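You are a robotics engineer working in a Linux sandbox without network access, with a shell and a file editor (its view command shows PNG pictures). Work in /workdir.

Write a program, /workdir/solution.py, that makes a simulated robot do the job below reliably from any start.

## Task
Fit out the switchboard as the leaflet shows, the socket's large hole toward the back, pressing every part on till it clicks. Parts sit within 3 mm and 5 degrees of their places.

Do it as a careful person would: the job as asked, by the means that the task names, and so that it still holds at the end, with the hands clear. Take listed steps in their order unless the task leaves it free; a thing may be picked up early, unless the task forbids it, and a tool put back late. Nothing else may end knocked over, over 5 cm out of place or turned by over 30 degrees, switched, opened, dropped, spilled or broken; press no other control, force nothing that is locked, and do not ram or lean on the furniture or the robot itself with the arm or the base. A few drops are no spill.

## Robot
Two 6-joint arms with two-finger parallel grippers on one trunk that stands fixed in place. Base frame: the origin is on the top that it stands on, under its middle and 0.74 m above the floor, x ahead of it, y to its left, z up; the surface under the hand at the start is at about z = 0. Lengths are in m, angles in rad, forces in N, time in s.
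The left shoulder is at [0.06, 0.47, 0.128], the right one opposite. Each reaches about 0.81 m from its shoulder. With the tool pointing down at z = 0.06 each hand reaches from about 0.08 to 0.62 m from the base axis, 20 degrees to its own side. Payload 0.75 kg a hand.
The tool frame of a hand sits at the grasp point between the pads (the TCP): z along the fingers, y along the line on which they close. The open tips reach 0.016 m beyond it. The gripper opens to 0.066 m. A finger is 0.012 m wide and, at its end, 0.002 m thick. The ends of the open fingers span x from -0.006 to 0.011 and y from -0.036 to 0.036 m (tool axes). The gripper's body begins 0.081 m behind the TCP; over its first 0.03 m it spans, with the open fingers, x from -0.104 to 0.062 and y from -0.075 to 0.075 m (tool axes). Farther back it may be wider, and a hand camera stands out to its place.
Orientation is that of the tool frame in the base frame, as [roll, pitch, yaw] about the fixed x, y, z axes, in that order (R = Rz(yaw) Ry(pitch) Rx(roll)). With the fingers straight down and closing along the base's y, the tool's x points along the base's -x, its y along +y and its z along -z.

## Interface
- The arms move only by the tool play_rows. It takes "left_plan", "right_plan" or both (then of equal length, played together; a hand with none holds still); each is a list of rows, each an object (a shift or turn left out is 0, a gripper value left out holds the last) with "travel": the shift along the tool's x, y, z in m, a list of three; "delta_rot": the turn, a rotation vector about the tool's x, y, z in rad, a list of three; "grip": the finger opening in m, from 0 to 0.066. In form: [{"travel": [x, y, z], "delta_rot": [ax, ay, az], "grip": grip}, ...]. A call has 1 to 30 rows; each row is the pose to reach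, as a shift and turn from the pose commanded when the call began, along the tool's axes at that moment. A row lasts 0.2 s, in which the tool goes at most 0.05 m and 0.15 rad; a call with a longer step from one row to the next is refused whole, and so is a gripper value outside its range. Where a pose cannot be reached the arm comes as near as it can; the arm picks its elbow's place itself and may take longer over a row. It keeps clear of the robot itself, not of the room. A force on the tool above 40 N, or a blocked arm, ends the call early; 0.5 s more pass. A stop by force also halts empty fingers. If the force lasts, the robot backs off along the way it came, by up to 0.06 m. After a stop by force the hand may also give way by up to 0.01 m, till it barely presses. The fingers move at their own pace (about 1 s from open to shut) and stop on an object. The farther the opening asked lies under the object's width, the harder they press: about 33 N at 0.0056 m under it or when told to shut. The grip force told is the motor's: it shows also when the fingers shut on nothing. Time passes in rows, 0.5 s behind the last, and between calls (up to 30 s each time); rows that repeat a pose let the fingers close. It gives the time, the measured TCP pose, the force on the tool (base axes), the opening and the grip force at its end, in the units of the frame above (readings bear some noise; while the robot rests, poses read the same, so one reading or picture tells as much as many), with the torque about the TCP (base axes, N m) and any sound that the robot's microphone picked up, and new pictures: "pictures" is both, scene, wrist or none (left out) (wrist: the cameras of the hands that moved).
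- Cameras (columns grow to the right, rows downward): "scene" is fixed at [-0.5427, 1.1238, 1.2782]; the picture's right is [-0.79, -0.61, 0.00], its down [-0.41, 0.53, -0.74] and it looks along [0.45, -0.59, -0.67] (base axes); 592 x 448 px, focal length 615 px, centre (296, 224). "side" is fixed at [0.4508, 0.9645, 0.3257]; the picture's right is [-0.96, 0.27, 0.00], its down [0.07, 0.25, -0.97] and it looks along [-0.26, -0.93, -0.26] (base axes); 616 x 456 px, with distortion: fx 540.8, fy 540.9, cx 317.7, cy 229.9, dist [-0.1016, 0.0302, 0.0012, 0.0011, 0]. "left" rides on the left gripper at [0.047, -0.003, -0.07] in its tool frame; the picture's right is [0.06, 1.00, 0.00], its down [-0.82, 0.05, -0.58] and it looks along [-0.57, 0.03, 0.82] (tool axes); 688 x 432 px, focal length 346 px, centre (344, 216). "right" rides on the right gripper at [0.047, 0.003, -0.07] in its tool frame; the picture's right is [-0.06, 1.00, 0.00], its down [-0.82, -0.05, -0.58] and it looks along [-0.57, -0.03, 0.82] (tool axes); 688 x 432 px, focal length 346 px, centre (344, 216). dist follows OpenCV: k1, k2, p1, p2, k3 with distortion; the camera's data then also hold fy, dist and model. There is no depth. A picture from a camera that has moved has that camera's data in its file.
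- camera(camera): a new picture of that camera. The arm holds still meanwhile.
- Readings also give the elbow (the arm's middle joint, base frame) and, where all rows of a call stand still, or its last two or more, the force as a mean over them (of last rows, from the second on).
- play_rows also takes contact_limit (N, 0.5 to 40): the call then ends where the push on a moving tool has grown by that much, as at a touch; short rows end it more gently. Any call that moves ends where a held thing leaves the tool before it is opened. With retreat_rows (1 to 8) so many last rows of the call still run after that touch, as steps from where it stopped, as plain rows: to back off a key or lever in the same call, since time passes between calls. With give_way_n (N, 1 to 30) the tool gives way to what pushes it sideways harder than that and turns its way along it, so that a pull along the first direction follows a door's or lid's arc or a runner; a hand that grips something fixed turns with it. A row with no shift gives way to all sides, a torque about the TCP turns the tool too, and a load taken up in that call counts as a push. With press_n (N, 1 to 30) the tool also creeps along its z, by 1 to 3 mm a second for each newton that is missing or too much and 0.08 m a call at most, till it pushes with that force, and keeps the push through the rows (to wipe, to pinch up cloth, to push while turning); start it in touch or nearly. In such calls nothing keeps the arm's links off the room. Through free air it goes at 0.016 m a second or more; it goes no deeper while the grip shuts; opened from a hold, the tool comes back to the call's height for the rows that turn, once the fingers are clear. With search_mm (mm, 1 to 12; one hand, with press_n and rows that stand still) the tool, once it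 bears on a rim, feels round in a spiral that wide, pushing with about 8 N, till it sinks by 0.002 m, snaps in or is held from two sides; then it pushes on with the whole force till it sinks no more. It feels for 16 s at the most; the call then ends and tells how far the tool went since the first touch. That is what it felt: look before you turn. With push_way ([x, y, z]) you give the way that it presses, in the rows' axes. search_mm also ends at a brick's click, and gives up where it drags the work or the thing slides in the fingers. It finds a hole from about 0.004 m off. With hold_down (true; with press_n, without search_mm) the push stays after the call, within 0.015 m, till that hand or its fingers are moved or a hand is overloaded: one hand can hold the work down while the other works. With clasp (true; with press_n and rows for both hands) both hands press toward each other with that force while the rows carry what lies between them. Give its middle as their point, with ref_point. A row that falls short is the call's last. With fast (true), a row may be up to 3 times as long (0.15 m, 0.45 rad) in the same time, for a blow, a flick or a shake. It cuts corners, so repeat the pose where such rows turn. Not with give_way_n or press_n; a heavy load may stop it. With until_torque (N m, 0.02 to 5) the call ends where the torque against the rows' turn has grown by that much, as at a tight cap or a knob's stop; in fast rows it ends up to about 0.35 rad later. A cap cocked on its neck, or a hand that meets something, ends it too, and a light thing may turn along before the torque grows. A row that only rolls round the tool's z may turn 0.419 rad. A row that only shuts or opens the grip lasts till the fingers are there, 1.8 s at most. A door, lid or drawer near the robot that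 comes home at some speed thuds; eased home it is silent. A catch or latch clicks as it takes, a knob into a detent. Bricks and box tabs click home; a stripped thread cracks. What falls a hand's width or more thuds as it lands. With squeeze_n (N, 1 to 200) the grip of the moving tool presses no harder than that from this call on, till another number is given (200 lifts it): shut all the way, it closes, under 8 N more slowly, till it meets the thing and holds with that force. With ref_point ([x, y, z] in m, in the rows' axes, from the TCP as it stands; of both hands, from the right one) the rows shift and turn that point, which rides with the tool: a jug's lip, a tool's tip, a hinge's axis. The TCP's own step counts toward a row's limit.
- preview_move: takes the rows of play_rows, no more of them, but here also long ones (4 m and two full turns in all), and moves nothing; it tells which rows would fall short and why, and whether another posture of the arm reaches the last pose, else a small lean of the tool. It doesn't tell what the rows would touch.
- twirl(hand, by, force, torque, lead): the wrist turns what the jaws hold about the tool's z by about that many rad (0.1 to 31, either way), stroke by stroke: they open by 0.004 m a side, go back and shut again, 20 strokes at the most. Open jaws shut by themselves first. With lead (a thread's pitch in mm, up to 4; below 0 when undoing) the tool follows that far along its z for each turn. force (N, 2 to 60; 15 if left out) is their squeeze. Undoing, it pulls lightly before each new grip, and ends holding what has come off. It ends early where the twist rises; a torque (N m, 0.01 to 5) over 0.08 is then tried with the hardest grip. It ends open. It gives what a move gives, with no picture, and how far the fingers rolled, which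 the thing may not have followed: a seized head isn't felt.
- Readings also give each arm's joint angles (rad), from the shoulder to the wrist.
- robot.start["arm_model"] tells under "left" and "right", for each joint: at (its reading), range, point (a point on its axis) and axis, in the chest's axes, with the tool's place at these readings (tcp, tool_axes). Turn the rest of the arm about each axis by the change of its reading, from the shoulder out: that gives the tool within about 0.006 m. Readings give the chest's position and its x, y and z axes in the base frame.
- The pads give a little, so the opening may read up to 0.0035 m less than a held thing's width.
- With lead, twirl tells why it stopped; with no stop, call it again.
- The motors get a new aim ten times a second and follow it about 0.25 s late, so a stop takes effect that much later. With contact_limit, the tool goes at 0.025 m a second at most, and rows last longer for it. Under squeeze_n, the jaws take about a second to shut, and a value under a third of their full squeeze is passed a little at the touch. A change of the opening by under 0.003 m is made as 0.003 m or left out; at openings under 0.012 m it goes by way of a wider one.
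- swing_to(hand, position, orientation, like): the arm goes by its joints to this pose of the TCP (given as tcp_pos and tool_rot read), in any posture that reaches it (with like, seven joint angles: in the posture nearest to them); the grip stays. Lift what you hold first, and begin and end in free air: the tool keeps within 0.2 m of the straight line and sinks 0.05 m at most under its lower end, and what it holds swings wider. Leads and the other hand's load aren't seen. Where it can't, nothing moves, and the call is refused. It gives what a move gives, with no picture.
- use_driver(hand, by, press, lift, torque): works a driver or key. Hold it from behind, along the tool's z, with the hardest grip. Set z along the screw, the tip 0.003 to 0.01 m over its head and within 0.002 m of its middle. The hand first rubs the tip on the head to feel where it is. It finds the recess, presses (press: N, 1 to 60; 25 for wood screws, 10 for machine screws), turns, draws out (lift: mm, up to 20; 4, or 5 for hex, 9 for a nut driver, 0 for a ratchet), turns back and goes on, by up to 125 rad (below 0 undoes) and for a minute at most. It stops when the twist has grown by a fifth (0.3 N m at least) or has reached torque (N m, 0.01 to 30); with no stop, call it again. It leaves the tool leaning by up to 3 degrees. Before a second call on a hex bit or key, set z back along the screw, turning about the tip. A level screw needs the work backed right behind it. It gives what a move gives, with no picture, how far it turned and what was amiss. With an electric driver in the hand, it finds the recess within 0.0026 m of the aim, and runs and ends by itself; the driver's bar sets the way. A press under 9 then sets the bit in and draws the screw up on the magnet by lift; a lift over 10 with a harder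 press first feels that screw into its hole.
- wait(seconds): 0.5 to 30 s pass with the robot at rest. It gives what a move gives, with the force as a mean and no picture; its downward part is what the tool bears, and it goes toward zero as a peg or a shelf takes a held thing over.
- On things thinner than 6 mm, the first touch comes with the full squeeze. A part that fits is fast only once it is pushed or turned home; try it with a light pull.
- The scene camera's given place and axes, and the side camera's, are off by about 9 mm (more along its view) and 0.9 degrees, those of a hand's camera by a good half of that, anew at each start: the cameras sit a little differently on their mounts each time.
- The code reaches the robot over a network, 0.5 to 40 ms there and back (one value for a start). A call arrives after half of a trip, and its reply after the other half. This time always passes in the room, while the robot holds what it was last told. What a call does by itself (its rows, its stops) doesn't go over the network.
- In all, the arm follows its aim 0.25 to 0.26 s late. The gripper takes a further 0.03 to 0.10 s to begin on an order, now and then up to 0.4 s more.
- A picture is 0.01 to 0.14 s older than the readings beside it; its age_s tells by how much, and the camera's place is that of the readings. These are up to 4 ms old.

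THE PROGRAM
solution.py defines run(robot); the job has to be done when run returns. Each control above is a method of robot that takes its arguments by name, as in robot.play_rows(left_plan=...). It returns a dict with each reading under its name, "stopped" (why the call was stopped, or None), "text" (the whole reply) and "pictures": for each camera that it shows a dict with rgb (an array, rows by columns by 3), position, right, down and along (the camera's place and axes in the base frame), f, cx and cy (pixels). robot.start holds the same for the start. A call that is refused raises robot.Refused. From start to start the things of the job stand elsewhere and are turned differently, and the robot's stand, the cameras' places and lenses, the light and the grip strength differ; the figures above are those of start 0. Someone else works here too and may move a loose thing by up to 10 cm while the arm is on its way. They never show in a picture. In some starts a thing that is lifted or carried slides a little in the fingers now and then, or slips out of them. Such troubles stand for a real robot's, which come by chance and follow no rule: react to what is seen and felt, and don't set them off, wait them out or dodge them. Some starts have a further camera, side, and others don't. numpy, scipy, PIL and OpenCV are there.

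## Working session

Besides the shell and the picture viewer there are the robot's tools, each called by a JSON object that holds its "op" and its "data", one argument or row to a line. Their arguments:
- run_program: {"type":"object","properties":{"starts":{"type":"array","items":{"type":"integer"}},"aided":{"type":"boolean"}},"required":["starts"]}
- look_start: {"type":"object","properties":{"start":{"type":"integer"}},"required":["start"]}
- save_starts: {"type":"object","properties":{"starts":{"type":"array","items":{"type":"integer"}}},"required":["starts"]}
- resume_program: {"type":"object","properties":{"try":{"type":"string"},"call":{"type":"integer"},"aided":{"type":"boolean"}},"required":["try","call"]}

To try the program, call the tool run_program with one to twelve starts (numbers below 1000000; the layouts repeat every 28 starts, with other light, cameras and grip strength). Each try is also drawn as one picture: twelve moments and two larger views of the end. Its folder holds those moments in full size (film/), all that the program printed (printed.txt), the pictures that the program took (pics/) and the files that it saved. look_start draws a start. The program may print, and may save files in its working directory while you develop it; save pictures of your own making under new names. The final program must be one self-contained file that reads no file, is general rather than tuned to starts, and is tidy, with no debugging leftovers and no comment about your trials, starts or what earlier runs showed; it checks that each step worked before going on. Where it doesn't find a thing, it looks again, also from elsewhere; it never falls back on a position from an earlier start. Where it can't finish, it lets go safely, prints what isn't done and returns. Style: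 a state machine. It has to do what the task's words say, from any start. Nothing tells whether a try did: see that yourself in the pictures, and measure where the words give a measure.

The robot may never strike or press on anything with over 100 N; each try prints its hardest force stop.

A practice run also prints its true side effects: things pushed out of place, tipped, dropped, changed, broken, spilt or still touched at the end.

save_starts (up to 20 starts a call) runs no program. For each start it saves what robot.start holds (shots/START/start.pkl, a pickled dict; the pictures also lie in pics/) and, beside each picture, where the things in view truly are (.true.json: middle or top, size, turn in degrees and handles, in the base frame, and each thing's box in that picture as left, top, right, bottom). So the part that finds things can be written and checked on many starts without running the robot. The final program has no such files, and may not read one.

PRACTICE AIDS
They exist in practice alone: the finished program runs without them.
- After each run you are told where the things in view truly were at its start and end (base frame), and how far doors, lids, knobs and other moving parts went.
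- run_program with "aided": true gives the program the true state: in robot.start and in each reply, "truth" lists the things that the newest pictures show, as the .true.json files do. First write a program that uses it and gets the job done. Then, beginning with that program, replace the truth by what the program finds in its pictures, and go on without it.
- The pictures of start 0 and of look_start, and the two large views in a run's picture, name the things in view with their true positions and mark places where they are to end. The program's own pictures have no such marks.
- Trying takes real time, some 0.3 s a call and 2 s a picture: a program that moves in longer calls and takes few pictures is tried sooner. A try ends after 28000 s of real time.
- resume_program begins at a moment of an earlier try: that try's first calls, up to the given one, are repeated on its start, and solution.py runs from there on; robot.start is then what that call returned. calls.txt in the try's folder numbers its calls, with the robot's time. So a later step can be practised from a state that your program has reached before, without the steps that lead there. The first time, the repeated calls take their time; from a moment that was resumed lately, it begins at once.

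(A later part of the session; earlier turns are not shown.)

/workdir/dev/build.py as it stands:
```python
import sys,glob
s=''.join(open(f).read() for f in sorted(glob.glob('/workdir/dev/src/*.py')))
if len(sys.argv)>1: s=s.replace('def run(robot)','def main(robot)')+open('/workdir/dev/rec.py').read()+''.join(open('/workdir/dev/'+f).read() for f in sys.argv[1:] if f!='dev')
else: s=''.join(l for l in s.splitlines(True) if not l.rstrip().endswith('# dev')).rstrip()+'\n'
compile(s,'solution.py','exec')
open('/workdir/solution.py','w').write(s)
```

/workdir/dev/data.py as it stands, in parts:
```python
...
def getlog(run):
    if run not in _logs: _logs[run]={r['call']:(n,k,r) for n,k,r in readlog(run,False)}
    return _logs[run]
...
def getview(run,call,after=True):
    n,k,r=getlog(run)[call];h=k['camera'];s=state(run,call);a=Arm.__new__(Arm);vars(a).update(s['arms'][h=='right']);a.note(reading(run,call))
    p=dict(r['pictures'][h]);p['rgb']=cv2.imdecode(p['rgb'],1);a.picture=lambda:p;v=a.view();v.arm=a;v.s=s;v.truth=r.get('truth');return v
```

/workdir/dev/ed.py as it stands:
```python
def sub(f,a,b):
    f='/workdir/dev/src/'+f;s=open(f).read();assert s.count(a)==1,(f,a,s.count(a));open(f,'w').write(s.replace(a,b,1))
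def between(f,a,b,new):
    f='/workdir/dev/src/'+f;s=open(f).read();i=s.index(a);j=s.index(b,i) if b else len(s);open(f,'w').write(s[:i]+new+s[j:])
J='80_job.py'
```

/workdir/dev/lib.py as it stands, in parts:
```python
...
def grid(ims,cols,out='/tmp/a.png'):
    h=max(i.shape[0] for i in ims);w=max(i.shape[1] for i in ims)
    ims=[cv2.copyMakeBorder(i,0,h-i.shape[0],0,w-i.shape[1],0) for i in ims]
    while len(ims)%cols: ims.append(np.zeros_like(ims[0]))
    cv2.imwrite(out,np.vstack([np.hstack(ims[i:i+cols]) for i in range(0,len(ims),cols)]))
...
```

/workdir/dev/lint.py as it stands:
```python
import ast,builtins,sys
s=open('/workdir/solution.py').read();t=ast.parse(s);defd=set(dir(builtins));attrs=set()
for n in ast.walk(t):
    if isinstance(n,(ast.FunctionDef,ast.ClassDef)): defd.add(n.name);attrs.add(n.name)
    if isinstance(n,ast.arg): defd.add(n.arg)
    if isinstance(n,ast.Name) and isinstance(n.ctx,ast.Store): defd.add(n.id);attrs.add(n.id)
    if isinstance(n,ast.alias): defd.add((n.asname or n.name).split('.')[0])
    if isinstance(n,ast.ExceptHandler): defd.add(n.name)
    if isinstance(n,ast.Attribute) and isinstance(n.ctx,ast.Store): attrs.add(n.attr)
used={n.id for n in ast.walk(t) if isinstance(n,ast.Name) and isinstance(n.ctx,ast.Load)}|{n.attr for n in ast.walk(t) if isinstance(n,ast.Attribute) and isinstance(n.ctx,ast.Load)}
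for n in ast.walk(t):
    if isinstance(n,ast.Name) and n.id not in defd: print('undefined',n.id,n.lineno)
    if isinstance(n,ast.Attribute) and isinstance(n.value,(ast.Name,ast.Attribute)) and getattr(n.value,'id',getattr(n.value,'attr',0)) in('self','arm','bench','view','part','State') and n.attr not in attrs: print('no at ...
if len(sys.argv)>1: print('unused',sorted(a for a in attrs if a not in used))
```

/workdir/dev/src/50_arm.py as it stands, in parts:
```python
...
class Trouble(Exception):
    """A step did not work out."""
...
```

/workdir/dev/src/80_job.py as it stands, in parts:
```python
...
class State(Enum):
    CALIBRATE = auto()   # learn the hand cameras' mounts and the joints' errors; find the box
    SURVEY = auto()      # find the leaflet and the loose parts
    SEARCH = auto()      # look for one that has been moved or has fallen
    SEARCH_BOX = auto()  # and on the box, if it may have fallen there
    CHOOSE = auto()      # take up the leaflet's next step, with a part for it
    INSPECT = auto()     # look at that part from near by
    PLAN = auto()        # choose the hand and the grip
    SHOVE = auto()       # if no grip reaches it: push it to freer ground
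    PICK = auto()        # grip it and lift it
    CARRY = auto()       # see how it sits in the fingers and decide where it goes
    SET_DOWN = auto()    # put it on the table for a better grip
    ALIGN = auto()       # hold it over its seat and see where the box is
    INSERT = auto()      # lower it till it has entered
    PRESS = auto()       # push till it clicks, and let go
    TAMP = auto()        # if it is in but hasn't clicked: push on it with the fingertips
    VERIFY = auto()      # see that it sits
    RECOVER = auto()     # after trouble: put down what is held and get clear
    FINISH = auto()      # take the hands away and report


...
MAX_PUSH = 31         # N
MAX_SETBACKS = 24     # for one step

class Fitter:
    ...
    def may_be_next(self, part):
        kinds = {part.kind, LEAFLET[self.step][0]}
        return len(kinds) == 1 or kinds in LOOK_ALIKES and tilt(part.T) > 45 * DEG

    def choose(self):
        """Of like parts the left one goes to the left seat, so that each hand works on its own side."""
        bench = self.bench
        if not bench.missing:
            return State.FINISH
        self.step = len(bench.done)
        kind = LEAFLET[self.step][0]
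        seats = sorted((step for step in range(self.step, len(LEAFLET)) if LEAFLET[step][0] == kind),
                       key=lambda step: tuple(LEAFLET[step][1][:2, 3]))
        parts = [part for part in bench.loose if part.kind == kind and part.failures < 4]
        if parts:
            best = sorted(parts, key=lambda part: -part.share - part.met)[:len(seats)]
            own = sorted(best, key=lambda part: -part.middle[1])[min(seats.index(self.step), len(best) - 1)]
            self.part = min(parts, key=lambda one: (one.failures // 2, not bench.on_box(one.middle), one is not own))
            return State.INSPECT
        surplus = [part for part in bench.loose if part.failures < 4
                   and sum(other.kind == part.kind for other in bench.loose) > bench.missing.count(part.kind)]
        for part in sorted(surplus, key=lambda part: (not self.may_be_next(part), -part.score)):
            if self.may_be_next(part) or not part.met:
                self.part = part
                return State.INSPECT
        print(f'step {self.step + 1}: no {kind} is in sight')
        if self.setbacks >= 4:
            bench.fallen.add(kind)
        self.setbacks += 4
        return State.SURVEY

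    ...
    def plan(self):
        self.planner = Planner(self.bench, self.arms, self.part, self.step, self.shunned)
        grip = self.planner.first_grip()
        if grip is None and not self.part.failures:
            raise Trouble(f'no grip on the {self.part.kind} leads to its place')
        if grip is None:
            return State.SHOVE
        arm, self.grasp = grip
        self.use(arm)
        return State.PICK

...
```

```bash
cd /workdir; awk '/FORCED DROP base/{p=1} p{print} /seated/{if(p)exit}' runs/039_start79/notes.txt | grep -v "examine\|push\|box \[\|== RECOVER\|== CHOOSE\|== INSPECT" | cut -c1-420 | head -70
```

```text
[211]    FORCED DROP base 0.0 [ 244.5 -106.8  102.8]
[211] == ALIGN 1 base right t=456 wall=501
[211] TROUBLE dropped
[213]    LOST at [ 244.5 -106.8  102.8]
[213] == SEARCH 1 base right t=459 wall=503
[221]    loose frame(353,-277 t0 0.59) frame(386,360 t3 0.54) regulator(179,-269 t12 0.74) regulator(250,267 t4 0.64) switch(349,153 t4 0.75) switch(401,-144 t80 0.67) bell(257,-185 t4 0.63) neon(250,203 t7 0.55) switch(256,-132 t4 0.80) switch(250,328 t83 0.81) switch(252,294 t84 0.57) knob(162,-372 t20 0.71) switch(234,-110 t23 0.38) carrier(253,154 t4 0.63)
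[221] == SEARCH_BOX 1 base right t=0 wall=521
[223]    strays []
[225]    strays []
[227]    strays []
[231]    close regulator [ 180. -269.   17.] tilt 0 share 0.87 met 0.95 | true regulator [-1. -3.  1.] t0 y111
[231] TROUBLE from near by, that is the regulator
[237]    close socket [252.3 268.8  19.6] tilt 0 share 0.86 met 0.99 | true socket [ 0.7 -1.8 -0.6] t0 y-90
[237] TROUBLE from near by, that is the socket
[242]    close switch [348.9 158.4  20.8] tilt 0 share 0.49 met 0.99 | true switch [-0.9 -3.4 -0.8] t0 y-90
[242] TROUBLE from near by, that is the switch
[248]    close switch [ 404.1 -146.1   12. ] tilt 77 share 0.75 met 0.98 | true switch [-2.1 -1.9 -0. ] t79 y2
[248] TROUBLE from near by, that is the switch
[253]    close switch [ 254.9 -133.6   19.9] tilt 0 share 0.73 met 1.00 | true switch [-1.9 -3.4  0.1] t0 y-87
[253] TROUBLE from near by, that is the switch
[259]    close switch [252.1 330.8  14.2] tilt 84 share 0.52 met 0.89 | true switch [ 2.9 -1.8  2.8] t84 y-129
[259] TROUBLE from near by, that is the switch
[264]    close socket [252.3 269.3  19.7] tilt 1 share 0.60 met 0.99 | true socket [ 0.7 -2.3 -0.7] t0 y-90
[264] TROUBLE from near by, that is the socket
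[270]    nothing ('switch', np.float64(0.47496343549321046))
[270] TROUBLE the switch is not where it was seen
[272] == SURVEY 1 base right t=603 wall=624
[307]    sheet [485. -65.] 10.0 0.46010035
[307]    loose frame(354,-278 t0 0.57) frame(392,360 t3 0.61) regulator(179,-269 t15 0.65) switch(249,332 t84 0.67) regulator(258,267 t7 0.58) switch(399,-144 t72 0.70) switch(348,159 t4 0.73) bell(256,-184 t4 0.65) regulator(258,-157 t4 0.44) switch(253,-128 t11 0.64) neon(253,207 t4 0.55) base(223,-112 t90 0.46) carrier(255,158 t14 0.60) knob(162,-375 t25 0.36)
[311]    close base [ 234.2 -110.7   11.1] tilt 102 share 0.30 met 0.87 | true base [-2.2 -2.3  3.9] t101 y90
[311] == PLAN 1 base right t=0 wall=722
[311]    plan cost 45.3 (here 9.7, direct inf)
[312] == PICK 1 base right t=726 wall=742
[314]    second look [ 0.3  1.2  3.4 -1.6 -0.3 -0.6] 0.63
[320]    at grasp [ 1.4 -0.5  8.5  0.5 -0.2 -0.3] 51.0
[320] TROUBLE the fingers do not get down beside the base
[325]    close base [ 233.7 -110.7   12.4] tilt 102 share 0.71 met 0.95 | true base [-1.7 -2.3  2.6] t101 y90
[325] == PLAN 1 base right t=0 wall=759
[325]    plan cost 51.5 (here 14.3, direct inf)
[326] == PICK 1 base right t=765 wall=790
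[329]    second look [ 1.1  1.5  2.1 -1.   0.5 -0.9] 0.84
[335]    at grasp [ 1.3  0.1  8.4  0.8 -0.2 -0. ] 51.0
[335] TROUBLE the fingers do not get down beside the base
[340]    close base [ 233.2 -110.    14.2] tilt 103 share 0.34 met 0.80 | true base [-1.2 -3.   0.8] t101 y90
[340] == PLAN 1 base right t=0 wall=804
[340] == SHOVE 1 base right t=0 wall=815
[344]    shove [ 233.2 -110.    14.2] tip [263.9 -91.7  19.4] by [-79.7 -46.    0. ] lean 7
[345]        [-0.8  0.2 -0.2] [1.3 1.3 2.2]
[346]        [ 1.1 -0.6  0.1] [ 3.1  5.5 -2. ]
[347]        [-0.3  1.  -0.9] [ 2.9  5.2 -1.7]
[348]        [ 1.7 -0.1 -0.2] [ 2.9  5.7 -1.5]
[349]        [ 1.4  0.8 -0.6] [ 2.9  5.5 -1.2]
[350]        [0.3 1.2 0.3] [ 2.6  5.3 -1.8]
[351] == SEARCH 1 base right t=820 wall=831
[359]    loose frame(354,-278 t0 0.57) frame(392,360 t3 0.61) regulator(182,-267 t0 0.62) switch(249,332 t84 0.67) regulator(258,267 t7 0.58) switch(254,-134 t7 0.86) switch(399,-144 t72 0.70) switch(348,159 t4 0.73) bell(256,-184 t4 0.65) regulator(258,-157 t4 0.44) base(189,-112 t84 0.69) neon(253,207 t4 0.55) carrier(255,158 t14 0.60) knob(162,-375 t25 0.36)
[363]    close base [ 189.2 -111.5    8.7] tilt 84 share 0.55 met 0.97 | true base [-2.2 -3.5  2.3] t84 y-91
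[363] == PLAN 1 base right t=0 wall=853
[363]    plan cost 35.0 (here 1.9, direct inf)
[364] == PICK 1 base right t=862 wall=867
[366]    second look [ 0.4 -0.2  1.4  0.7 -0.8 -0.4] 0.84
[369]    at grasp [ 0.7 -0.4 -1.5 -0.3 -0.1 -0. ] 56.0
[370]    width 44.2 45.0
[371] == CARRY 1 base right t=872 wall=874
[372]    hold [-0.  -0.1 -0.5 -0.   0.   0. ] 0.86 | true base [-1.9 -3.4  0.4] t84 y-89
[372] == SET_DOWN 1 base right t=0 wall=875
[374]    hold [ 0.  -0.1 -0.  -0.   0.   0.1] 0.83 | true base [-1.9 -3.1 -0.7] t85 y-172
[376]    put down [-0.6 -0.7  0.3  0.   0.  -0.4] [-1.3 -2.  15.5]
[383]    close base [ 268.2 -270.2   15.5] tilt 84 share 0.88 met 0.85 | true base [-1.2 -3.8  1.5] t84 y179
[383] == PLAN 1 base right t=0 wall=890
[383]    plan cost 20.6 (here 2.2, direct inf)
```

```bash
cd /workdir/dev; python3 - <<'EOF'
from ed import *
sub(J,"key=lambda part: (not self.may_be_next(part), -part.score)):","key=lambda part: (not self.may_be_next(part), part.share)):")
sub(J,"MAX_SETBACKS = 24 ","MAX_SETBACKS = 36 ")
sub(J,'''        if grip is None and not self.part.failures:
            raise Trouble(f'no grip on the {self.part.kind} leads to its place')
        if grip is None:
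            return State.SHOVE
''','''        if self.part.failures >= (3 if grip else 1):
            return State.SHOVE
        if grip is None:
            raise Trouble(f'no grip on the {self.part.kind} leads to its place')
''')
sub(J,"# if no grip reaches it: push it to freer ground","# if it can't be gripped where it lies: push it to freer ground")
EOF
python3 build.py drop3.py; python3 lint.py; df -h /workdir | tail -1
```

```text
/dev/vda        252G   30G   52G  37% /
```

{"op": "run_program", "data": {
  "starts": [84,86,89,91,93,96,99,101],
  "aided": true
}}

```text
start 84: the program ran to its end; ended at 1245 s after 705 calls; force stops 0; side effects: none; picture: runs/042_start84/film.png
truly, at the start (base frame, m): switchboard box middle [0.293, 0.007, 0.019], turned -90.0 degrees; red main switch middle [0.253, 0.331, 0.02], turned -90.0 degrees; black fuse base middle [0.253, -0.239, 0.019], turned -90.0 degrees; orange neon indicator middle [0.253, 0.203, 0.02], turned -90.0 degrees; white switch module middle [0.253, -0.137, 0.02], turned -90.0 degrees; grey fan regulator middle [0.253, -0.302, 0.024], turned -90.0 degrees; three pin socket module middle [0.253, 0.267, 0.019], turned -90.0 degrees; white switch module middle [0.237, 0.373, 0.017], turned -96.0 degrees; white switch module middle [0.348, 0.155, 0.02], turned -90.0 degrees; white switch module middle [0.401, -0.154, 0.013], turned -9.0 degrees; green bell push middle [0.253, -0.188, 0.021], turned -90.0 degrees; china fuse carrier middle [0.351, 0.249, 0.014], turned 9.0 degrees; black regulator knob middle [0.167, -0.383, 0.008], turned 27.0 degrees; gold cover frame middle [0.373, 0.411, 0.009], turned -114.0 degrees; gold cover frame middle [0.38, -0.354, 0.009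], turned -94.0 degrees; switchboard leaflet middle [0.534, 0.043, 0.133], turned -89.0 degrees
truly, at the end (base frame, m): switchboard box middle [0.293, 0.007, 0.019], turned -90.0 degrees; red main switch middle [0.331, 0.063, 0.037], turned 90.0 degrees; black fuse base middle [0.331, 0.041, 0.036], turned 90.0 degrees; orange neon indicator middle [0.331, 0.018, 0.037], turned 90.0 degrees; white switch module middle [0.331, -0.004, 0.037], turned -90.0 degrees; grey fan regulator middle [0.331, -0.038, 0.041], turned -90.0 degrees; three pin socket module middle [0.255, 0.052, 0.036], turned -90.0 degrees; white switch module middle [0.255, 0.018, 0.037], turned -90.0 degrees; white switch module middle [0.255, -0.004, 0.037], turned -90.0 degrees; white switch module middle [0.255, -0.027, 0.037], turned 90.0 degrees; green bell push middle [0.255, -0.049, 0.038], turned -90.0 degrees; china fuse carrier middle [0.331, 0.041, 0.051], turned -90.0 degrees; black regulator knob middle [0.331, -0.038, 0.056], turned -112.0 degrees; gold cover frame middle [0.373, 0.411, 0.009], turned -114.0 degrees; gold cover frame middle [0.187, -0.014, 0.036], turned -145.0 degrees; left module board middle [0.303, 0.267, 0.003], turned -90.0 degrees
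step 11: dropped
ate)  # dev
    ~~~~~~~~~~^^^^^^^^^^^^^
  File "solution.py", line 2135, in checkpoint
    f.travel(T); a.grip(f.width + 4); a.grip(0); log('   FORCED DROP', f.part.kind, a.opening, a.tool[:3, 3]); raise_later.append(1); break
    ~~~~~~~~^^^
  File "solution.py", line 1525, in travel
    arm.follow(best, grip)
    ~~~~~~~~~~^^^^^^^^^^^^
  File "solution.py", line 1033, in follow
    self.play(aims + aims[-1:], grip)
    ~~~~~~~~~^^^^^^^^^^^^^^^^^^^^^^^^
  File "solution.py", line 1019, in play
    raise Trouble(f'the {self.name} arm was stopped')
<run_path>.Trouble: the right arm was stopped

start 86: the program ran to its end; ended at 1600 s after 894 calls; force stops 0; side effects: none; picture: runs/042_start86/film.png
truly, at the start (base frame, m): switchboard box middle [0.293, 0.007, 0.019], turned -90.0 degrees; red main switch middle [0.253, 0.331, 0.02], turned -90.0 degrees; black fuse base middle [0.253, -0.239, 0.019], turned -90.0 degrees; orange neon indicator middle [0.253, 0.203, 0.02], turned -90.0 degrees; white switch module middle [0.253, -0.137, 0.02], turned -90.0 degrees; grey fan regulator middle [0.248, -0.328, 0.024], turned 149.0 degrees; three pin socket module middle [0.253, 0.267, 0.019], turned -90.0 degrees; white switch module middle [0.254, 0.397, 0.017], turned -27.0 degrees; white switch module middle [0.348, 0.155, 0.02], turned -90.0 degrees; white switch module middle [0.348, -0.141, 0.02], turned -90.0 degrees; green bell push middle [0.404, -0.108, 0.011], turned 23.0 degrees; china fuse carrier middle [0.253, 0.153, 0.017], turned -90.0 degrees; black regulator knob middle [0.088, -0.277, 0.008], turned 95.0 degrees; gold cover frame middle [0.35, 0.297, 0.011], turned -90.0 degrees; gold cover frame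 middle [0.35, -0.283, 0.011], turned -90.0 degrees; left module board middle [0.303, 0.267, 0.003], turned -90.0 degrees
truly, at the end (base frame, m): switchboard box middle [0.293, 0.007, 0.019], turned -90.0 degrees; red main switch middle [0.331, 0.063, 0.037], turned -90.0 degrees; black fuse base middle [0.331, 0.041, 0.036], turned 90.0 degrees; orange neon indicator middle [0.331, 0.018, 0.037], turned -90.0 degrees; white switch module middle [0.255, -0.027, 0.037], turned 90.0 degrees; grey fan regulator middle [0.331, -0.038, 0.041], turned -90.0 degrees; three pin socket module middle [0.255, 0.052, 0.036], turned -90.0 degrees; white switch module middle [0.255, 0.018, 0.037], turned -90.0 degrees; white switch module middle [0.255, -0.004, 0.037], turned -90.0 degrees; white switch module middle [0.331, -0.004, 0.037], turned -90.0 degrees; green bell push middle [0.255, -0.049, 0.038], turned 90.0 degrees; china fuse carrier middle [0.331, 0.041, 0.051], turned -90.0 degrees; black regulator knob middle [0.331, -0.038, 0.056], turned -165.0 degrees; gold cover frame middle [0.255, 0.007, 0.043], turned -90.0 degrees; gold cover frame middle [0.331, 0.007, 0.043], turned 90.0 degrees; left module board middle [0.303, 0.267, 0.003], turned -90.0 degrees
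step 9: dropped
step 13: dropped
step 13: no grip on the frame leads to its place
step 13: no grip on the frame leads to its place
step 13: no grip on the frame leads to its place
step 14: dropped
the switchboard is fitted out

start 89: the program ran to its end; ended at 1230 s after 712 calls; force stops 0; side effects: none; picture: runs/042_start89/film.png
truly, at the start (base frame, m): switchboard box middle [0.293, 0.007, 0.019], turned -90.0 degrees; red main switch middle [0.253, 0.331, 0.02], turned -90.0 degrees; black fuse base middle [0.253, -0.239, 0.019], turned -90.0 degrees; orange neon indicator middle [0.253, 0.203, 0.02], turned -90.0 degrees; white switch module middle [0.253, -0.137, 0.02], turned -90.0 degrees; grey fan regulator middle [0.144, -0.296, 0.018], turned 172.0 degrees; three pin socket module middle [0.253, 0.267, 0.019], turned -90.0 degrees; white switch module middle [0.243, 0.413, 0.015], turned 90.0 degrees; white switch module middle [0.348, 0.155, 0.02], turned -90.0 degrees; white switch module middle [0.4, -0.158, 0.015], turned 32.0 degrees; green bell push middle [0.253, -0.188, 0.021], turned -90.0 degrees; china fuse carrier middle [0.253, 0.153, 0.017], turned -90.0 degrees; black regulator knob middle [0.283, -0.394, 0.012], turned 9.0 degrees; gold cover frame middle [0.35, 0.297, 0.011], turned -90.0 degrees; gold cover frame middle [0.347, -0.391, 0.01], turned 90.0 degrees; right module board middle [0.303, -0.253, 0.003], turned -90.0 degrees
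truly, at the end (base frame, m): switchboard box middle [0.293, 0.007, 0.019], turned -90.0 degrees; red main switch middle [0.331, 0.063, 0.037], turned -90.0 degrees; black fuse base middle [0.331, 0.041, 0.036], turned 90.0 degrees; orange neon indicator middle [0.331, 0.018, 0.038], turned 90.0 degrees; white switch module middle [0.331, -0.004, 0.037], turned 90.0 degrees; grey fan regulator middle [0.331, -0.038, 0.041], turned 90.0 degrees; three pin socket module middle [0.255, 0.052, 0.036], turned -90.0 degrees; white switch module middle [0.255, 0.018, 0.037], turned 90.0 degrees; white switch module middle [0.255, -0.004, 0.037], turned -90.0 degrees; white switch module middle [0.255, -0.027, 0.037], turned -90.0 degrees; green bell push middle [0.255, -0.049, 0.038], turned -90.0 degrees; china fuse carrier middle [0.331, 0.041, 0.051], turned -90.0 degrees; black regulator knob middle [0.331, -0.038, 0.056], turned 131.0 degrees; gold cover frame middle [0.255, 0.007, 0.043], turned -90.0 degrees; gold cover frame middle [0.331, 0.007, 0.043], turned 90.0 degrees; left module board middle [0.303, 0.267, 0.003], turned -90.0 degrees
step 13: dropped
step 13: the fingers did not close on the frame as they should
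the switchboard is fitted out

start 91: the program ran to its end; ended at 1908 s after 1012 calls; force stops 0; side effects: none; picture: runs/042_start91/film.png
truly, at the start (base frame, m): switchboard box middle [0.293, 0.007, 0.019], turned -90.0 degrees; red main switch middle [0.225, 0.398, 0.017], turned -64.0 degrees; black fuse base middle [0.253, -0.239, 0.019], turned -90.0 degrees; orange neon indicator middle [0.253, 0.203, 0.02], turned -90.0 degrees; white switch module middle [0.253, -0.137, 0.02], turned -90.0 degrees; grey fan regulator middle [0.134, -0.286, 0.018], turned -68.0 degrees; three pin socket module middle [0.253, 0.267, 0.019], turned -90.0 degrees; white switch module middle [0.278, 0.406, 0.016], turned 116.0 degrees; white switch module middle [0.348, 0.155, 0.02], turned -90.0 degrees; white switch module middle [0.402, -0.142, 0.012], turned -1.0 degrees; green bell push middle [0.394, -0.226, 0.016], turned 12.0 degrees; china fuse carrier middle [0.253, 0.153, 0.017], turned -90.0 degrees; black regulator knob middle [0.128, -0.356, 0.008], turned 113.0 degrees; gold cover frame middle [0.35, 0.297, 0.011], turned -90.0 degrees; gold cover frame middle [0.357, -0.36, 0.011], turned -150.0 degrees; left module board middle [0.303, 0.267, 0.003], turned -90.0 degrees
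truly, at the end (base frame, m): switchboard box middle [0.293, 0.007, 0.019], turned -90.0 degrees; red main switch middle [0.331, 0.063, 0.038], turned 90.0 degrees; black fuse base middle [0.331, 0.04, 0.036], turned 90.0 degrees; orange neon indicator middle [0.331, 0.018, 0.038], turned -90.0 degrees; white switch module middle [0.255, -0.004, 0.037], turned -90.0 degrees; grey fan regulator middle [0.331, -0.038, 0.041], turned 90.0 degrees; three pin socket module middle [0.255, 0.052, 0.036], turned -90.0 degrees; white switch module middle [0.255, -0.027, 0.037], turned 90.0 degrees; white switch module middle [0.255, 0.018, 0.038], turned -90.0 degrees; white switch module middle [0.331, -0.005, 0.038], turned -90.0 degrees; green bell push middle [0.255, -0.049, 0.039], turned -90.0 degrees; china fuse carrier middle [0.331, 0.04, 0.051], turned 90.0 degrees; black regulator knob middle [0.331, -0.038, 0.056], turned -120.0 degrees; gold cover frame middle [0.255, 0.007, 0.043], turned -90.0 degrees; gold cover frame middle [0.331, 0.007, 0.043], turned 90.0 degrees; left module board middle [0.276, 0.376, 0.003], turned -68.0 degrees
step 2: dropped
step 2: the right arm was stopped
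step 9: from near by, that is the bell
step 13: dropped
step 13: no grip on the frame leads to its place
step 13: no grip on the frame leads to its place
step 13: no grip on the frame leads to its place
step 13: no grip on the frame leads to its place
step 13: no grip on the frame leads to its place
step 14: no frame is in sight
the switchboard is fitted out

start 93: the program ran to its end; ended at 1788 s after 1011 calls; force stops 0; side effects: none; picture: runs/042_start93/film.png
truly, at the start (base frame, m): switchboard box middle [0.245, -0.001, 0.019], turned -91.0 degrees; red main switch middle [0.21, 0.323, 0.02], turned -91.0 degrees; black fuse base middle [0.201, -0.247, 0.019], turned -91.0 degrees; orange neon indicator middle [0.208, 0.195, 0.02], turned -91.0 degrees; white switch module middle [0.203, -0.145, 0.02], turned -91.0 degrees; grey fan regulator middle [0.152, -0.313, 0.021], turned 174.0 degrees; three pin socket module middle [0.209, 0.259, 0.019], turned -91.0 degrees; white switch module middle [0.211, 0.375, 0.02], turned -91.0 degrees; white switch module middle [0.302, 0.146, 0.02], turned -91.0 degrees; white switch module middle [0.345, -0.158, 0.015], turned 24.0 degrees; green bell push middle [0.202, -0.196, 0.021], turned -91.0 degrees; china fuse carrier middle [0.207, 0.145, 0.017], turned -91.0 degrees; black regulator knob middle [0.156, -0.382, 0.011], turned 1.0 degrees; gold cover frame middle [0.337, 0.395, 0.009], turned -158.0 degrees; gold cover frame middle [0.327, -0.361, 0.011], turned -139.0 degrees; switchboard leaflet middle [0.522, 0.088, 0.133], turned -87.0 degrees
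truly, at the end (base frame, m): switchboard box middle [0.245, -0.001, 0.019], turned -91.0 degrees; red main switch middle [0.284, 0.054, 0.037], turned -91.0 degrees; black fuse base middle [0.284, 0.032, 0.036], turned -91.0 degrees; orange neon indicator middle [0.283, 0.009, 0.037], turned -91.0 degrees; white switch module middle [0.283, -0.013, 0.037], turned -91.0 degrees; grey fan regulator middle [0.282, -0.047, 0.041], turned 89.0 degrees; three pin socket module middle [0.208, 0.044, 0.036], turned -91.0 degrees; white switch module middle [0.207, 0.011, 0.037], turned -91.0 degrees; white switch module middle [0.207, -0.012, 0.037], turned -91.0 degrees; white switch module middle [0.207, -0.034, 0.037], turned -91.0 degrees; green bell push middle [0.206, -0.057, 0.038], turned -91.0 degrees; china fuse carrier middle [0.284, 0.032, 0.051], turned -90.0 degrees; black regulator knob middle [0.282, -0.047, 0.056], turned 19.0 degrees; gold cover frame middle [0.207, -0.001, 0.043], turned 89.0 degrees; gold cover frame middle [0.283, -0.002, 0.043], turned -91.0 degrees; left module board middle [0.261, 0.258, 0.003], turned -90.0 degrees
step 12: dropped
step 13: dropped
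step 13: no grip on the frame leads to its place
step 14: dropped
step 14: no grip on the frame leads to its place
step 14: no grip on the frame leads to its place
step 14: no frame is in sight
step 14: the right arm was stopped
step 14: the frame is in its seat, but was not heard to click
the switchboard is fitted out

start 96: the program ran to its end; ended at 4009 s after 2354 calls; force stops 0; side effects: none; picture: runs/042_start96/film.png
truly, at the start (base frame, m): switchboard box middle [0.293, -0.093, 0.019], turned -90.0 degrees; red main switch middle [0.253, 0.231, 0.02], turned -90.0 degrees; black fuse base middle [0.286, -0.339, 0.019], turned -171.0 degrees; orange neon indicator middle [0.253, 0.103, 0.02], turned -90.0 degrees; white switch module middle [0.208, -0.346, 0.015], turned -148.0 degrees; grey fan regulator middle [0.198, -0.424, 0.021], turned -32.0 degrees; three pin socket module middle [0.253, 0.167, 0.019], turned -90.0 degrees; white switch module middle [0.253, 0.283, 0.02], turned -90.0 degrees; white switch module middle [0.348, 0.055, 0.02], turned -90.0 degrees; white switch module middle [0.348, -0.241, 0.02], turned -90.0 degrees; green bell push middle [0.253, -0.288, 0.021], turned -90.0 degrees; china fuse carrier middle [0.253, 0.053, 0.017], turned -90.0 degrees; black regulator knob middle [0.298, -0.497, 0.011], turned 4.0 degrees; gold cover frame middle [0.35, 0.197, 0.011], turned -90.0 degrees; gold cover frame middle [0.35, -0.383, 0.011], turned -90.0 degrees; right module board middle [0.303, -0.353, 0.003], turned -90.0 degrees
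truly, at the end (base frame, m): switchboard box middle [0.293, -0.093, 0.019], turned -90.0 degrees; red main switch middle [0.331, -0.037, 0.037], turned 90.0 degrees; black fuse base middle [0.331, -0.059, 0.036], turned -90.0 degrees; orange neon indicator middle [0.331, -0.081, 0.038], turned -90.0 degrees; white switch module middle [0.255, -0.127, 0.038], turned -90.0 degrees; grey fan regulator middle [0.331, -0.138, 0.041], turned 90.0 degrees; three pin socket module middle [0.255, -0.048, 0.036], turned -90.0 degrees; white switch module middle [0.255, -0.082, 0.037], turned 90.0 degrees; white switch module middle [0.255, -0.104, 0.037], turned 90.0 degrees; white switch module middle [0.331, -0.104, 0.037], turned -90.0 degrees; green bell push middle [0.256, -0.149, 0.038], turned -90.0 degrees; china fuse carrier middle [0.331, -0.059, 0.051], turned 90.0 degrees; black regulator knob middle [0.331, -0.138, 0.056], turned 93.0 degrees; gold cover frame middle [0.331, -0.093, 0.043], turned -90.0 degrees; gold cover frame middle [0.255, -0.093, 0.043], turned 90.0 degrees; right module board middle [0.304, -0.352, 0.003], turned -90.0 degrees
step 6: dropped
step 6: the right arm was stopped
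step 12: dropped
step 13: dropped
step 13: the frame does not lie as it seemed to
step 13: the frame is not where it was seen
step 13: the frame does not enter
step 13: the frame does not enter
step 13: the frame does not enter
step 13: the frame does not enter
step 14: the base is not where it was seen
step 14: no frame is in sight
step 14: dropped
step 14: no frame is in sight
the switchboard is fitted out

start 99: the program ran to its end; ended at 2449 s after 1174 calls; force stops 0; side effects: none; picture: runs/042_start99/film.png
truly, at the start (base frame, m): switchboard box middle [0.243, 0.007, 0.019], turned -90.0 degrees; red main switch middle [0.175, 0.334, 0.017], turned 19.0 degrees; black fuse base middle [0.203, -0.239, 0.019], turned -90.0 degrees; orange neon indicator middle [0.203, 0.203, 0.02], turned -90.0 degrees; white switch module middle [0.203, -0.137, 0.02], turned -90.0 degrees; grey fan regulator middle [0.174, -0.384, 0.024], turned 73.0 degrees; three pin socket module middle [0.203, 0.267, 0.019], turned -90.0 degrees; white switch module middle [0.222, 0.417, 0.013], turned 71.0 degrees; white switch module middle [0.298, 0.155, 0.02], turned -90.0 degrees; white switch module middle [0.298, -0.141, 0.02], turned -90.0 degrees; green bell push middle [0.279, -0.307, 0.017], turned -24.0 degrees; china fuse carrier middle [0.203, 0.153, 0.017], turned -90.0 degrees; black regulator knob middle [0.113, -0.271, 0.008], turned 157.0 degrees; gold cover frame middle [0.314, 0.414, 0.009], turned 98.0 degrees; gold cover frame middle [0.309, -0.402, 0.008], turned 7.0 degrees; switchboard leaflet middle [0.492, 0.073, 0.133], turned -92.0 degrees
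truly, at the end (base frame, m): switchboard box middle [0.243, 0.007, 0.019], turned -90.0 degrees; red main switch middle [0.281, 0.063, 0.037], turned 90.0 degrees; black fuse base middle [0.281, 0.041, 0.036], turned 90.0 degrees; orange neon indicator middle [0.281, 0.018, 0.037], turned -90.0 degrees; white switch module middle [0.205, -0.027, 0.037], turned -90.0 degrees; grey fan regulator middle [0.281, -0.038, 0.041], turned -90.0 degrees; three pin socket module middle [0.205, 0.052, 0.036], turned -90.0 degrees; white switch module middle [0.205, 0.018, 0.037], turned 90.0 degrees; white switch module middle [0.205, -0.004, 0.037], turned -90.0 degrees; white switch module middle [0.281, -0.004, 0.038], turned 91.0 degrees; green bell push middle [0.205, -0.049, 0.038], turned -90.0 degrees; china fuse carrier middle [0.281, 0.041, 0.051], turned -90.0 degrees; black regulator knob middle [0.281, -0.038, 0.056], turned 11.0 degrees; gold cover frame middle [0.321, -0.03, 0.028], turned -94.0 degrees; gold cover frame middle [0.281, 0.007, 0.043], turned -90.0 degrees; left module board middle [0.253, 0.267, 0.003], turned -90.0 degrees
step 4: dropped
step 13: dropped
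step 13: no grip on the frame leads to its place
step 13: no grip on the frame leads to its place
step 14: dropped
step 14: no frame is in sight
step 14: no frame is in sight
step 14: no frame is in sight
step 14: no frame is in sight
step 14: no frame is in sight
step 14: no frame is in sight
step 14: no frame is in sight
step 14: no frame is in sight
step 14: no frame is in sight
not done: frame

start 101: the program ran to its end; ended at 1934 s after 1037 calls; force stops 0; side effects: none; picture: runs/042_start101/film.png
truly, at the start (base frame, m): switchboard box middle [0.297, 0.016, 0.019], turned -90.0 degrees; red main switch middle [0.231, 0.346, 0.017], turned -39.0 degrees; black fuse base middle [0.256, -0.23, 0.019], turned -90.0 degrees; orange neon indicator middle [0.258, 0.212, 0.02], turned -90.0 degrees; white switch module middle [0.257, -0.128, 0.02], turned -90.0 degrees; grey fan regulator middle [0.106, -0.266, 0.018], turned 91.0 degrees; three pin socket module middle [0.289, 0.352, 0.019], turned -96.0 degrees; white switch module middle [0.284, 0.409, 0.017], turned -93.0 degrees; white switch module middle [0.353, 0.164, 0.02], turned -90.0 degrees; white switch module middle [0.352, -0.132, 0.02], turned -90.0 degrees; green bell push middle [0.257, -0.179, 0.021], turned -90.0 degrees; china fuse carrier middle [0.258, 0.162, 0.017], turned -90.0 degrees; black regulator knob middle [0.126, -0.352, 0.008], turned -162.0 degrees; gold cover frame middle [0.355, 0.306, 0.011], turned -90.0 degrees; gold cover frame middle [0.353, -0.274, 0.011], turned -90.0 degrees; right module board middle [0.306, -0.244, 0.003], turned -90.0 degrees
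truly, at the end (base frame, m): switchboard box middle [0.297, 0.016, 0.019], turned -90.0 degrees; red main switch middle [0.336, 0.072, 0.037], turned 90.0 degrees; black fuse base middle [0.335, 0.05, 0.036], turned 90.0 degrees; orange neon indicator middle [0.335, 0.027, 0.037], turned 90.0 degrees; white switch module middle [0.259, -0.017, 0.037], turned -91.0 degrees; grey fan regulator middle [0.335, -0.029, 0.041], turned -90.0 degrees; three pin socket module middle [0.259, 0.061, 0.036], turned -90.0 degrees; white switch module middle [0.259, 0.028, 0.037], turned 90.0 degrees; white switch module middle [0.259, 0.005, 0.037], turned -90.0 degrees; white switch module middle [0.335, 0.005, 0.037], turned -90.0 degrees; green bell push middle [0.259, -0.04, 0.038], turned -90.0 degrees; china fuse carrier middle [0.336, 0.05, 0.051], turned -90.0 degrees; black regulator knob middle [0.335, -0.029, 0.056], turned -27.0 degrees; gold cover frame middle [0.259, 0.016, 0.043], turned -90.0 degrees; gold cover frame middle [0.335, 0.016, 0.043], turned 90.0 degrees; left module board middle [0.293, 0.335, 0.003], turned -81.0 degrees
step 1: dropped
step 2: dropped
step 3: dropped
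step 13: dropped
step 13: no grip on the frame leads to its place
step 13: no grip on the frame leads to its place
step 13: no grip on the frame leads to its place
step 13: no grip on the frame leads to its place
step 13: no grip on the frame leads to its place
step 13: no grip on the frame leads to its place
step 14: the frame is not where it was seen
the switchboard is fitted out
```

```bash
cd /workdir; awk '/FORCED DROP frame/{p=1} p{print}' runs/042_start96/notes.txt | grep  "FORCED\|TROUBLE\|close\|peck\|unclicked\|seated\|heard\|strays\|STOP" | cut -c1-150 | awk '/peck/{n++; if(n%4!=1) next} {print}' | head -50; echo; awk '/== ALIGN 13/{n++} n>=2{print}' runs/042_start93/notes.txt | grep -v "^left\|^right\|examine" | cut -c1-170 | tail -48
```

```text
[800]    FORCED DROP frame 0.0 [347.3  18.2 124. ]
[800] TROUBLE dropped
[815]    strays []
[817]    strays []
[819]    strays []
[822]    close frame [353.1 201.1  10. ] tilt 0 share 0.50 met 0.91 | true frame [-3.1 -4.1  1. ] t0 y-90
[849]    peck [-0.5 -0.3] [ 5.8  1.1 21. ] from [ 0.5 -3.6 22.  -1.3 -0.5 -0.4] [-2.6  2.  14.6]
[867]    close frame [ 116.  -100.4    2.1] tilt 0 share 0.32 met 0.89 | true frame [-6.  -3.6  2.9] t0 y60
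[928]    close frame [ 294.4 -280.1    9.6] tilt 0 share 0.57 met 0.81 | true frame [-7.4 -3.9  1.4] t0 y-30
[951]    peck [ 0.5 -0.4] [-2.3  3.1 18.5] from [ 2.3  1.4 19.7  0.8 -0.4 -0.6] [ 2.1  3.1 20.2]
[987]    peck [ 0.6 -0.9] [-0.2 -0.5 14.1] from [-0.7 -0.  14.6  0.1 -0.4 -0. ] [ 1.   4.7 21. ]
[1004]    close frame [ 108.7 -234.2    3.3] tilt 4 share 0.56 met 0.79 | true frame [-5.7 -2.8  1.7] t0 y120
[1060]    peck [ 0.9 -0.3] [ 0.1  0.2 10.5] from [ 0.1 -0.4 14.1  0.4 -0.4 -0.1] [ 1.4  4.4 16.9]
[1090]    close frame [129.   80.    3.3] tilt 0 share 0.60 met 0.93 | true frame [-4.  -1.   1.7] t0 y-1
[1130]    peck [ 0.8 -0.8] [-0.3 -0.8 13.9] from [-1.4 -0.6 14.1  0.4 -0.2 -0.1] [-4.6 -4.3 16.3]
[1172]    close frame [ 105.8 -180.9    2.3] tilt 0 share 0.59 met 0.88 | true frame [-6.8 -3.1  2.7] t0 y-31
[1175] TROUBLE the frame does not lie as it seemed to
[1180] TROUBLE the frame is not where it was seen
[1194]    close frame [  50.7 -162.6    2.6] tilt 0 share 0.33 met 0.81 | true frame [-5.7 -2.4  2.4] t0 y-31
[1211]    peck [ 0.5 -0.4] [-0.6  0.1 10.9] from [-0.4  0.3 14.8  0.2 -0.3 -0.5] [-1.4 -2.5 14.3]
[1247]    peck [ 0.4 -0.5] [ 0.5  0.6 10.5] from [ 0.2 -0.8 14.3  0.2 -0.5 -0. ] [-1.8 -3.5 14.9]
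[1266]    close frame [102.4 220.2   3.1] tilt 1 share 0.60 met 0.95 | true frame [-2.4 -2.2  1.9] t0 y60
[1312]    close frame [132.5  22.5   2.9] tilt 1 share 0.55 met 0.91 | true frame [-4.5 -2.5  2.1] t0 y-121
[1337]    peck [ 0.5 -0.4] [-2.4  0.8 14.2] from [ 0.   1.2 15.   0.4 -0.2  0.2] [-4.7 -5.9 16. ]
[1382]    peck [ 0.6 -0.8] [ 0.4  0.4 10.1] from [-0.  -0.6 13.3  0.3 -0.1  0.1] [ 3.8  6.1 16.3]
[1413]    close frame [302.9 121.5  10.6] tilt 3 share 0.32 met 0.88 | true frame [-2.9 -3.5  0.4] t0 y30
[1442]    peck [-1.3 -0.6] [0.6 0.6 9.7] from [-0.3  0.3 16.5 -0.3 -0.1  0. ] [-0.4  0.6  8.3]
[1459]    close frame [288.1 237.1   9.6] tilt 0 share 0.27 met 0.90 | true frame [-2.1 -5.1  1.4] t0 y29
[1506]    close frame [146.2 185.    6.8] tilt 1 share 0.40 met 0.94 | true frame [-3.2 -3.   1.2] t2 y-151
[1524]    peck [-0.5 -0.3] [-0.   0.4  9.9] from [-0.6  0.7 15.8 -0.3  0.  -0.3] [-0.2  0.  15.5]
[1560]    close frame [314.1 198.8  10.5] tilt 3 share 0.31 met 0.85 | true frame [-2.1 -3.8  0.5] t0 y-151
[1590]    peck [-0.7 -0.5] [-0.2  0.1  9.8] from [-0.8  1.1 14.5 -0.2 -0.2 -0.1] [-2.2  5.   9.3]
[1613]    close frame [359.3 415.6   3.4] tilt 0 share 0.36 met 0.95 | true frame [-1.3 -4.6  1.6] t0 y89
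[1656]    peck [-0.9 -1.2] [0.  0.5 9.7] from [-0.6 -0.4 15.  -0.2 -0.1  0. ] [-2.6  3.1  5.2]
[1673]    close frame [360.6 415.4   3.3] tilt 0 share 0.36 met 0.94 | true frame [-1.6 -4.4  1.7] t0 y90
[1706]    unclicked [ 0.4 -0.1  4.1  3.1 -0.3 -0.3]
[1730]    peck [-1.2 -0.5] [ 0.1 -0.2  8. ] from [-0.8  2.3 11.7  0.4  0.2 -0.2] [-1.9  1.6  6.8]
[1744]    unclicked [ 0.4 -0.2  4.   2.9 -0.3 -0.2]
[1762]    peck [-1.1 -0.4] [ 0.4 -1.3  9.4] from [-0.4  1.5 15.   0.1  0.1  0.1] [-0.7  1.3  6.6]
[1769] TROUBLE the frame does not enter
[1784]    close frame [360.2 414.8   3.2] tilt 1 share 0.43 met 0.94 | true frame [-1.2 -4.8  1.8] t0 y89
[1823]    peck [-0.6  0. ] [1.9 0.2 5.6] from [-1.   0.6 14.3  0.2  0.1 -0.2] [ 3.1 -4.   4.9]
[1828]    unclicked [ 0.4 -2.1  4.6  3.5 -0.2 -0.4]
[1851]    unclicked [ 0.3  0.1  3.8  3.2  0.3 -0.3]
[1862]    unclicked [ 0.2 -2.3  8.6  3.  -0.2 -0.1]
[1868]    peck [-0.5  0. ] [ 0.9 -0.1  7.9] from [ 0.5 -0.5 13.8 -0.5  0.1 -0.1] [-0.2 -0.8  4.4]
[1887] TROUBLE the frame does not enter
[1902]    close frame [359.7 413.7   3.1] tilt 0 share 0.51 met 0.80 | true frame [-1.7 -4.7  1.9] t0 y89
[1932]    peck [-0.8 -0.5] [0.9 0.  7.6] from [-0.5  0.1 21.1 -0.4 -0.5 -0.2] [ 0.4 -0.3  5.1]
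[1952]    unclicked [ 0.4  0.   4.   3.  -0.1 -0.3]

[951]    push 4 [-0.3 -1.2 -0.5  0.1  0.  -0.1] [ 0.6 -0.4  9.7]
[952]    push 8 [-0.4 -1.2 -0.6 -0.   0.1 -0.1] [ 1.  -0.8 14.8]
[953]    push 12 [-0.4 -1.2 -0.6 -0.1  0.1 -0.1] [ 0.9 -1.3 16.9]
[954]    push 16 [-0.5 -1.2 -0.6 -0.1  0.1 -0.1] [-0.2 -0.8 15.8]
[955]    push 20 [-0.5 -1.2 -0.6 -0.1  0.1 -0.1] [ 1.4 -2.3 22.1]
[956]    push 24 [-0.5 -1.2 -0.7 -0.1  0.1 -0.1] [ 2.5 -7.  26. ]
[957]    push 28 [-0.6 -1.2 -0.7 -0.2  0.1 -0.1] [ 0.6 -2.6 24.2]
[959]    hold [ 0.1  0.1 -0.1 -0.1  0.   0.1] 0.86 | true frame [3.3 1.5 0.8] t180 y89
[959]    box [-0.1  0.7  1.3  0.2 -0.3  0.3] 0.58
[959]    unclicked [-0.3 -1.  -0.4 -0.1 -0.  -0.1]
[962] == TAMP 13 frame left t=1731 wall=2305
[967]    push 0 [-0.4 -0.1  0.6 -0.3 -0.   0.1] [-0.3  0.3  4.2]
[968]    push 4 [-0.4 -0.1  0.5 -0.3  0.   0. ] [-2.5  4.9  8.7]
[969]    push 8 [-0.4 -0.1  0.4 -0.3  0.   0. ] [-0.2  1.5 11.5]
[970]    push 12 [-0.4 -0.1  0.3 -0.3  0.   0. ] [-0.9 -1.2 17.6]
[971]    push 16 [-0.5 -0.1  0.3 -0.3  0.   0. ] [ 0.2  2.2 21.6]
[972]    push 20 [-0.5 -0.2  0.2 -0.2  0.   0. ] [-1.6  2.2 19. ]
[973]    push 24 [-0.6 -0.2  0.1 -0.1 -0.   0.1] [-0.3  1.8 23.6]
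[974]    push 28 [-0.6 -0.2  0.1 -0.2  0.   0. ] [ 1.7 -3.3 28.6]
[976] == VERIFY 13 frame left t=1746 wall=2331
[978]    box [ 0.2  0.7  1.1 -0.   0.3 -0.1] 0.76
[978]    seated [-0.3 -0.6 -1.5 -0.1 -0.3 -0. ] 0.96 | true frame [ 2.9 -0.3 -0.8] t180 y89
[978] == TAMP 13 frame left t=0 wall=2333
[982]    push 0 [ 0.1  1.   0.5 -0.1  0.1  0. ] [ 0.3  0.5 10.8]
[983]    push 4 [ 0.1  1.   0.5 -0.2  0.1  0. ] [-1.3  2.9 10.5]
[984]    push 8 [ 0.   1.   0.4 -0.2 -0.   0.1] [-1.3 -0.1 15.7]
[985]    push 12 [-0.1  1.   0.4 -0.2 -0.   0.1] [ 0.2 -0.7 15.3]
[986]    push 16 [-0.1  1.   0.4 -0.2 -0.   0.1] [ 0.  -3.4 19.2]
[987]    push 20 [-0.1  1.   0.3 -0.3 -0.   0.1] [ 1.1 -3.7 24. ]
[988]    push 24 [-0.1  1.   0.3 -0.3  0.   0. ] [ 0.8 -2.  23.1]
[989]    push 28 [-0.2  1.   0.3 -0.2 -0.1  0.1] [ 1.3 -2.2 26.2]
[991] == VERIFY 13 frame left t=1762 wall=2355
[993]    box [-0.  -0.   0.8 -0.   0.4 -0.1] 0.76
[993]    seated [ 0.1 -0.9  0.3  1.2 -0.1 -0.3] 0.94 | true frame [ 2.9 -0.4 -0.6] t180 y89
[993] == TAMP 13 frame left t=0 wall=2357
[997]    push 0 [ 0.4  0.2  0.4 -0.1  0.2  0.4] [-0.4  1.8  8.7]
[998]    push 4 [ 0.4  0.2  0.3 -0.1  0.2  0.4] [-0.2  1.8 13.6]
[999]    push 8 [ 0.4  0.3  0.3 -0.2  0.2  0.3] [-1.8  1.4 16.9]
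[1000]    push 12 [ 0.4  0.3  0.3 -0.2  0.2  0.1] [-2.3  3.6 18.3]
[1001]    push 16 [ 0.3  0.3  0.2 -0.2  0.1  0.1] [-0.3  0.1 20.5]
[1002]    push 20 [ 0.3  0.3  0.1 -0.2  0.1  0.1] [ 0.  -0.5 27.3]
[1003]    push 24 [ 0.1  0.1  0.1 -0.2  0.   0. ] [ 0.2 -1.7 29.1]
[1004]    push 28 [ 0.1  0.1  0.1 -0.2  0.   0. ] [ 0.   1.3 29.9]
[1006] == VERIFY 13 frame left t=1778 wall=2382
[1008]    box [-0.  -0.3  0.7 -0.   0.3  0. ] 0.75
[1008]    seated [-0.2 -0.9 -1.4 -0.3 -0.3 -0. ] 0.95 | true frame [ 2.9 -0.  -0.4] t180 y89
[1008] == CHOOSE 13 frame left t=0 wall=2384
[1008] == FINISH 13 frame left t=0 wall=2384
```

```bash
cd /workdir; grep "close frame\|FORCED DROP frame\|shove \[" runs/042_start93/notes.txt | cut -c1-140; grep "FORCED DROP frame\|strays\|loose" runs/042_start99/notes.txt | tail -22 | head -9 | cut -c1-200; cd dev; cat > q76.py <<'EOF'
from data import *
ims=[]
for spec in sys.argv[1:]:
    run,c=spec.split(':');L=getlog(run);c=int(c)
    while L[c][0]!='camera': c-=1
    v=getview(run,c);im=(255*(v.rgb[:,:,::-1]/255)**.8).astype(np.uint8).copy();cv2.putText(im,'%s %d'%(run[-3:],c),(5,20),0,.7,(0,255,255));ims.append(im)
    print(run,c,[(t['centre'],t['tilt'],t['yaw']) for t in v.truth or [] if 'frame' in t['name']])
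grid(ims,2)
EOF
```

```text
[655]    close frame [ 323.4 -361.    10.2] tilt 0 share 0.37 met 0.92 | true frame [3.6 0.  0.8] t0 y-139
[667]    FORCED DROP frame 0.0 [ 401.1 -110.6  137.6]
[680]    close frame [ 401.6 -112.9    3.3] tilt 0 share 0.50 met 0.92 | true frame [ 3.4 -0.1  1.7] t0 y-78
[685]    close frame [ 401.2 -112.3    3.3] tilt 0 share 0.38 met 0.89 | true frame [ 3.8 -0.7  1.7] t0 y-78
[689]    shove [ 401.2 -112.3    3.3] tip [ 399.5 -170.     4.8] by [   0. -162.    0.] lean 22
[707]    close frame [ 402.8 -269.6    3.7] tilt 0 share 0.40 met 0.81 | true frame [ 4.2 -0.4  1.3] t0 y-75
[758]    close frame [331.5 393.6   9.7] tilt 1 share 0.39 met 0.89 | true frame [ 7.5 -0.6 -0.7] t4 y-157
[771]    FORCED DROP frame 0.0 [333.3  30.8 128.4]
[784]    close frame [380.1  44.    4.1] tilt 0 share 0.41 met 0.94 | true frame [ 2.9 -1.   0.9] t180 y104
[789]    close frame [379.7  44.8   4.1] tilt 1 share 0.72 met 0.78 | true frame [ 3.3 -1.8  0.9] t180 y104
[796]    shove [379.7  44.8   4.1] tip [386.6 -11.3   5.7] by [   0. -102.    0.] lean 23
[816]    close frame [383.1 -46.3   3. ] tilt 0 share 0.41 met 0.76 | true frame [3.9 1.3 2. ] t180 y103
[821]    close frame [384.2 -47.3   3.3] tilt 1 share 0.65 met 0.73 | true frame [2.8 2.3 1.7] t180 y103
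[826]    shove [384.2 -47.3   3.3] tip [ 389.7 -103.6    5.1] by [   0. -162.    0.] lean 21
[893]    close frame [ 386.9 -201.     3.2] tilt 0 share 0.60 met 0.93 | true frame [4.1 1.  1.8] t180 y102
[923]    close frame [213.8 -34.7  50.2] tilt 14 share 0.66 met 0.90 | true frame [ 3.2 -0.3  0.8] t167 y84
[927]    strays []
[929]    strays []
[972]    loose
[975]    strays []
[977]    strays []
[979]    strays []
[1019]    loose
[1022]    strays []
[1024]    strays []
```

```bash
cd /workdir/dev; python3 q76.py 042_start93:893 042_start93:707 042_start96:815 042_start96:819 042_start99:925 042_start99:929
```

```text
042_start93 893 [([0.391, -0.2, 0.005], 180, 102.0), ([0.283, -0.002, 0.043], 0, -91.0)]
042_start93 707 [([0.339, 0.393, 0.009], 4, -157.0), ([0.407, -0.27, 0.005], 0, -75.0)]
042_start96 815 [([0.35, 0.197, 0.011], 0, -90.0), ([0.349, -0.004, 0.041], 22, 70.0)]
042_start96 819 [([0.35, 0.197, 0.011], 0, -90.0), ([0.349, -0.004, 0.041], 22, 70.0)]
042_start99 925 [([0.321, -0.03, 0.028], 64, -94.0), ([0.281, 0.007, 0.043], 0, -90.0)]
042_start99 929 [([0.321, -0.03, 0.028], 64, -94.0), ([0.281, 0.007, 0.043], 0, -90.0)]
```

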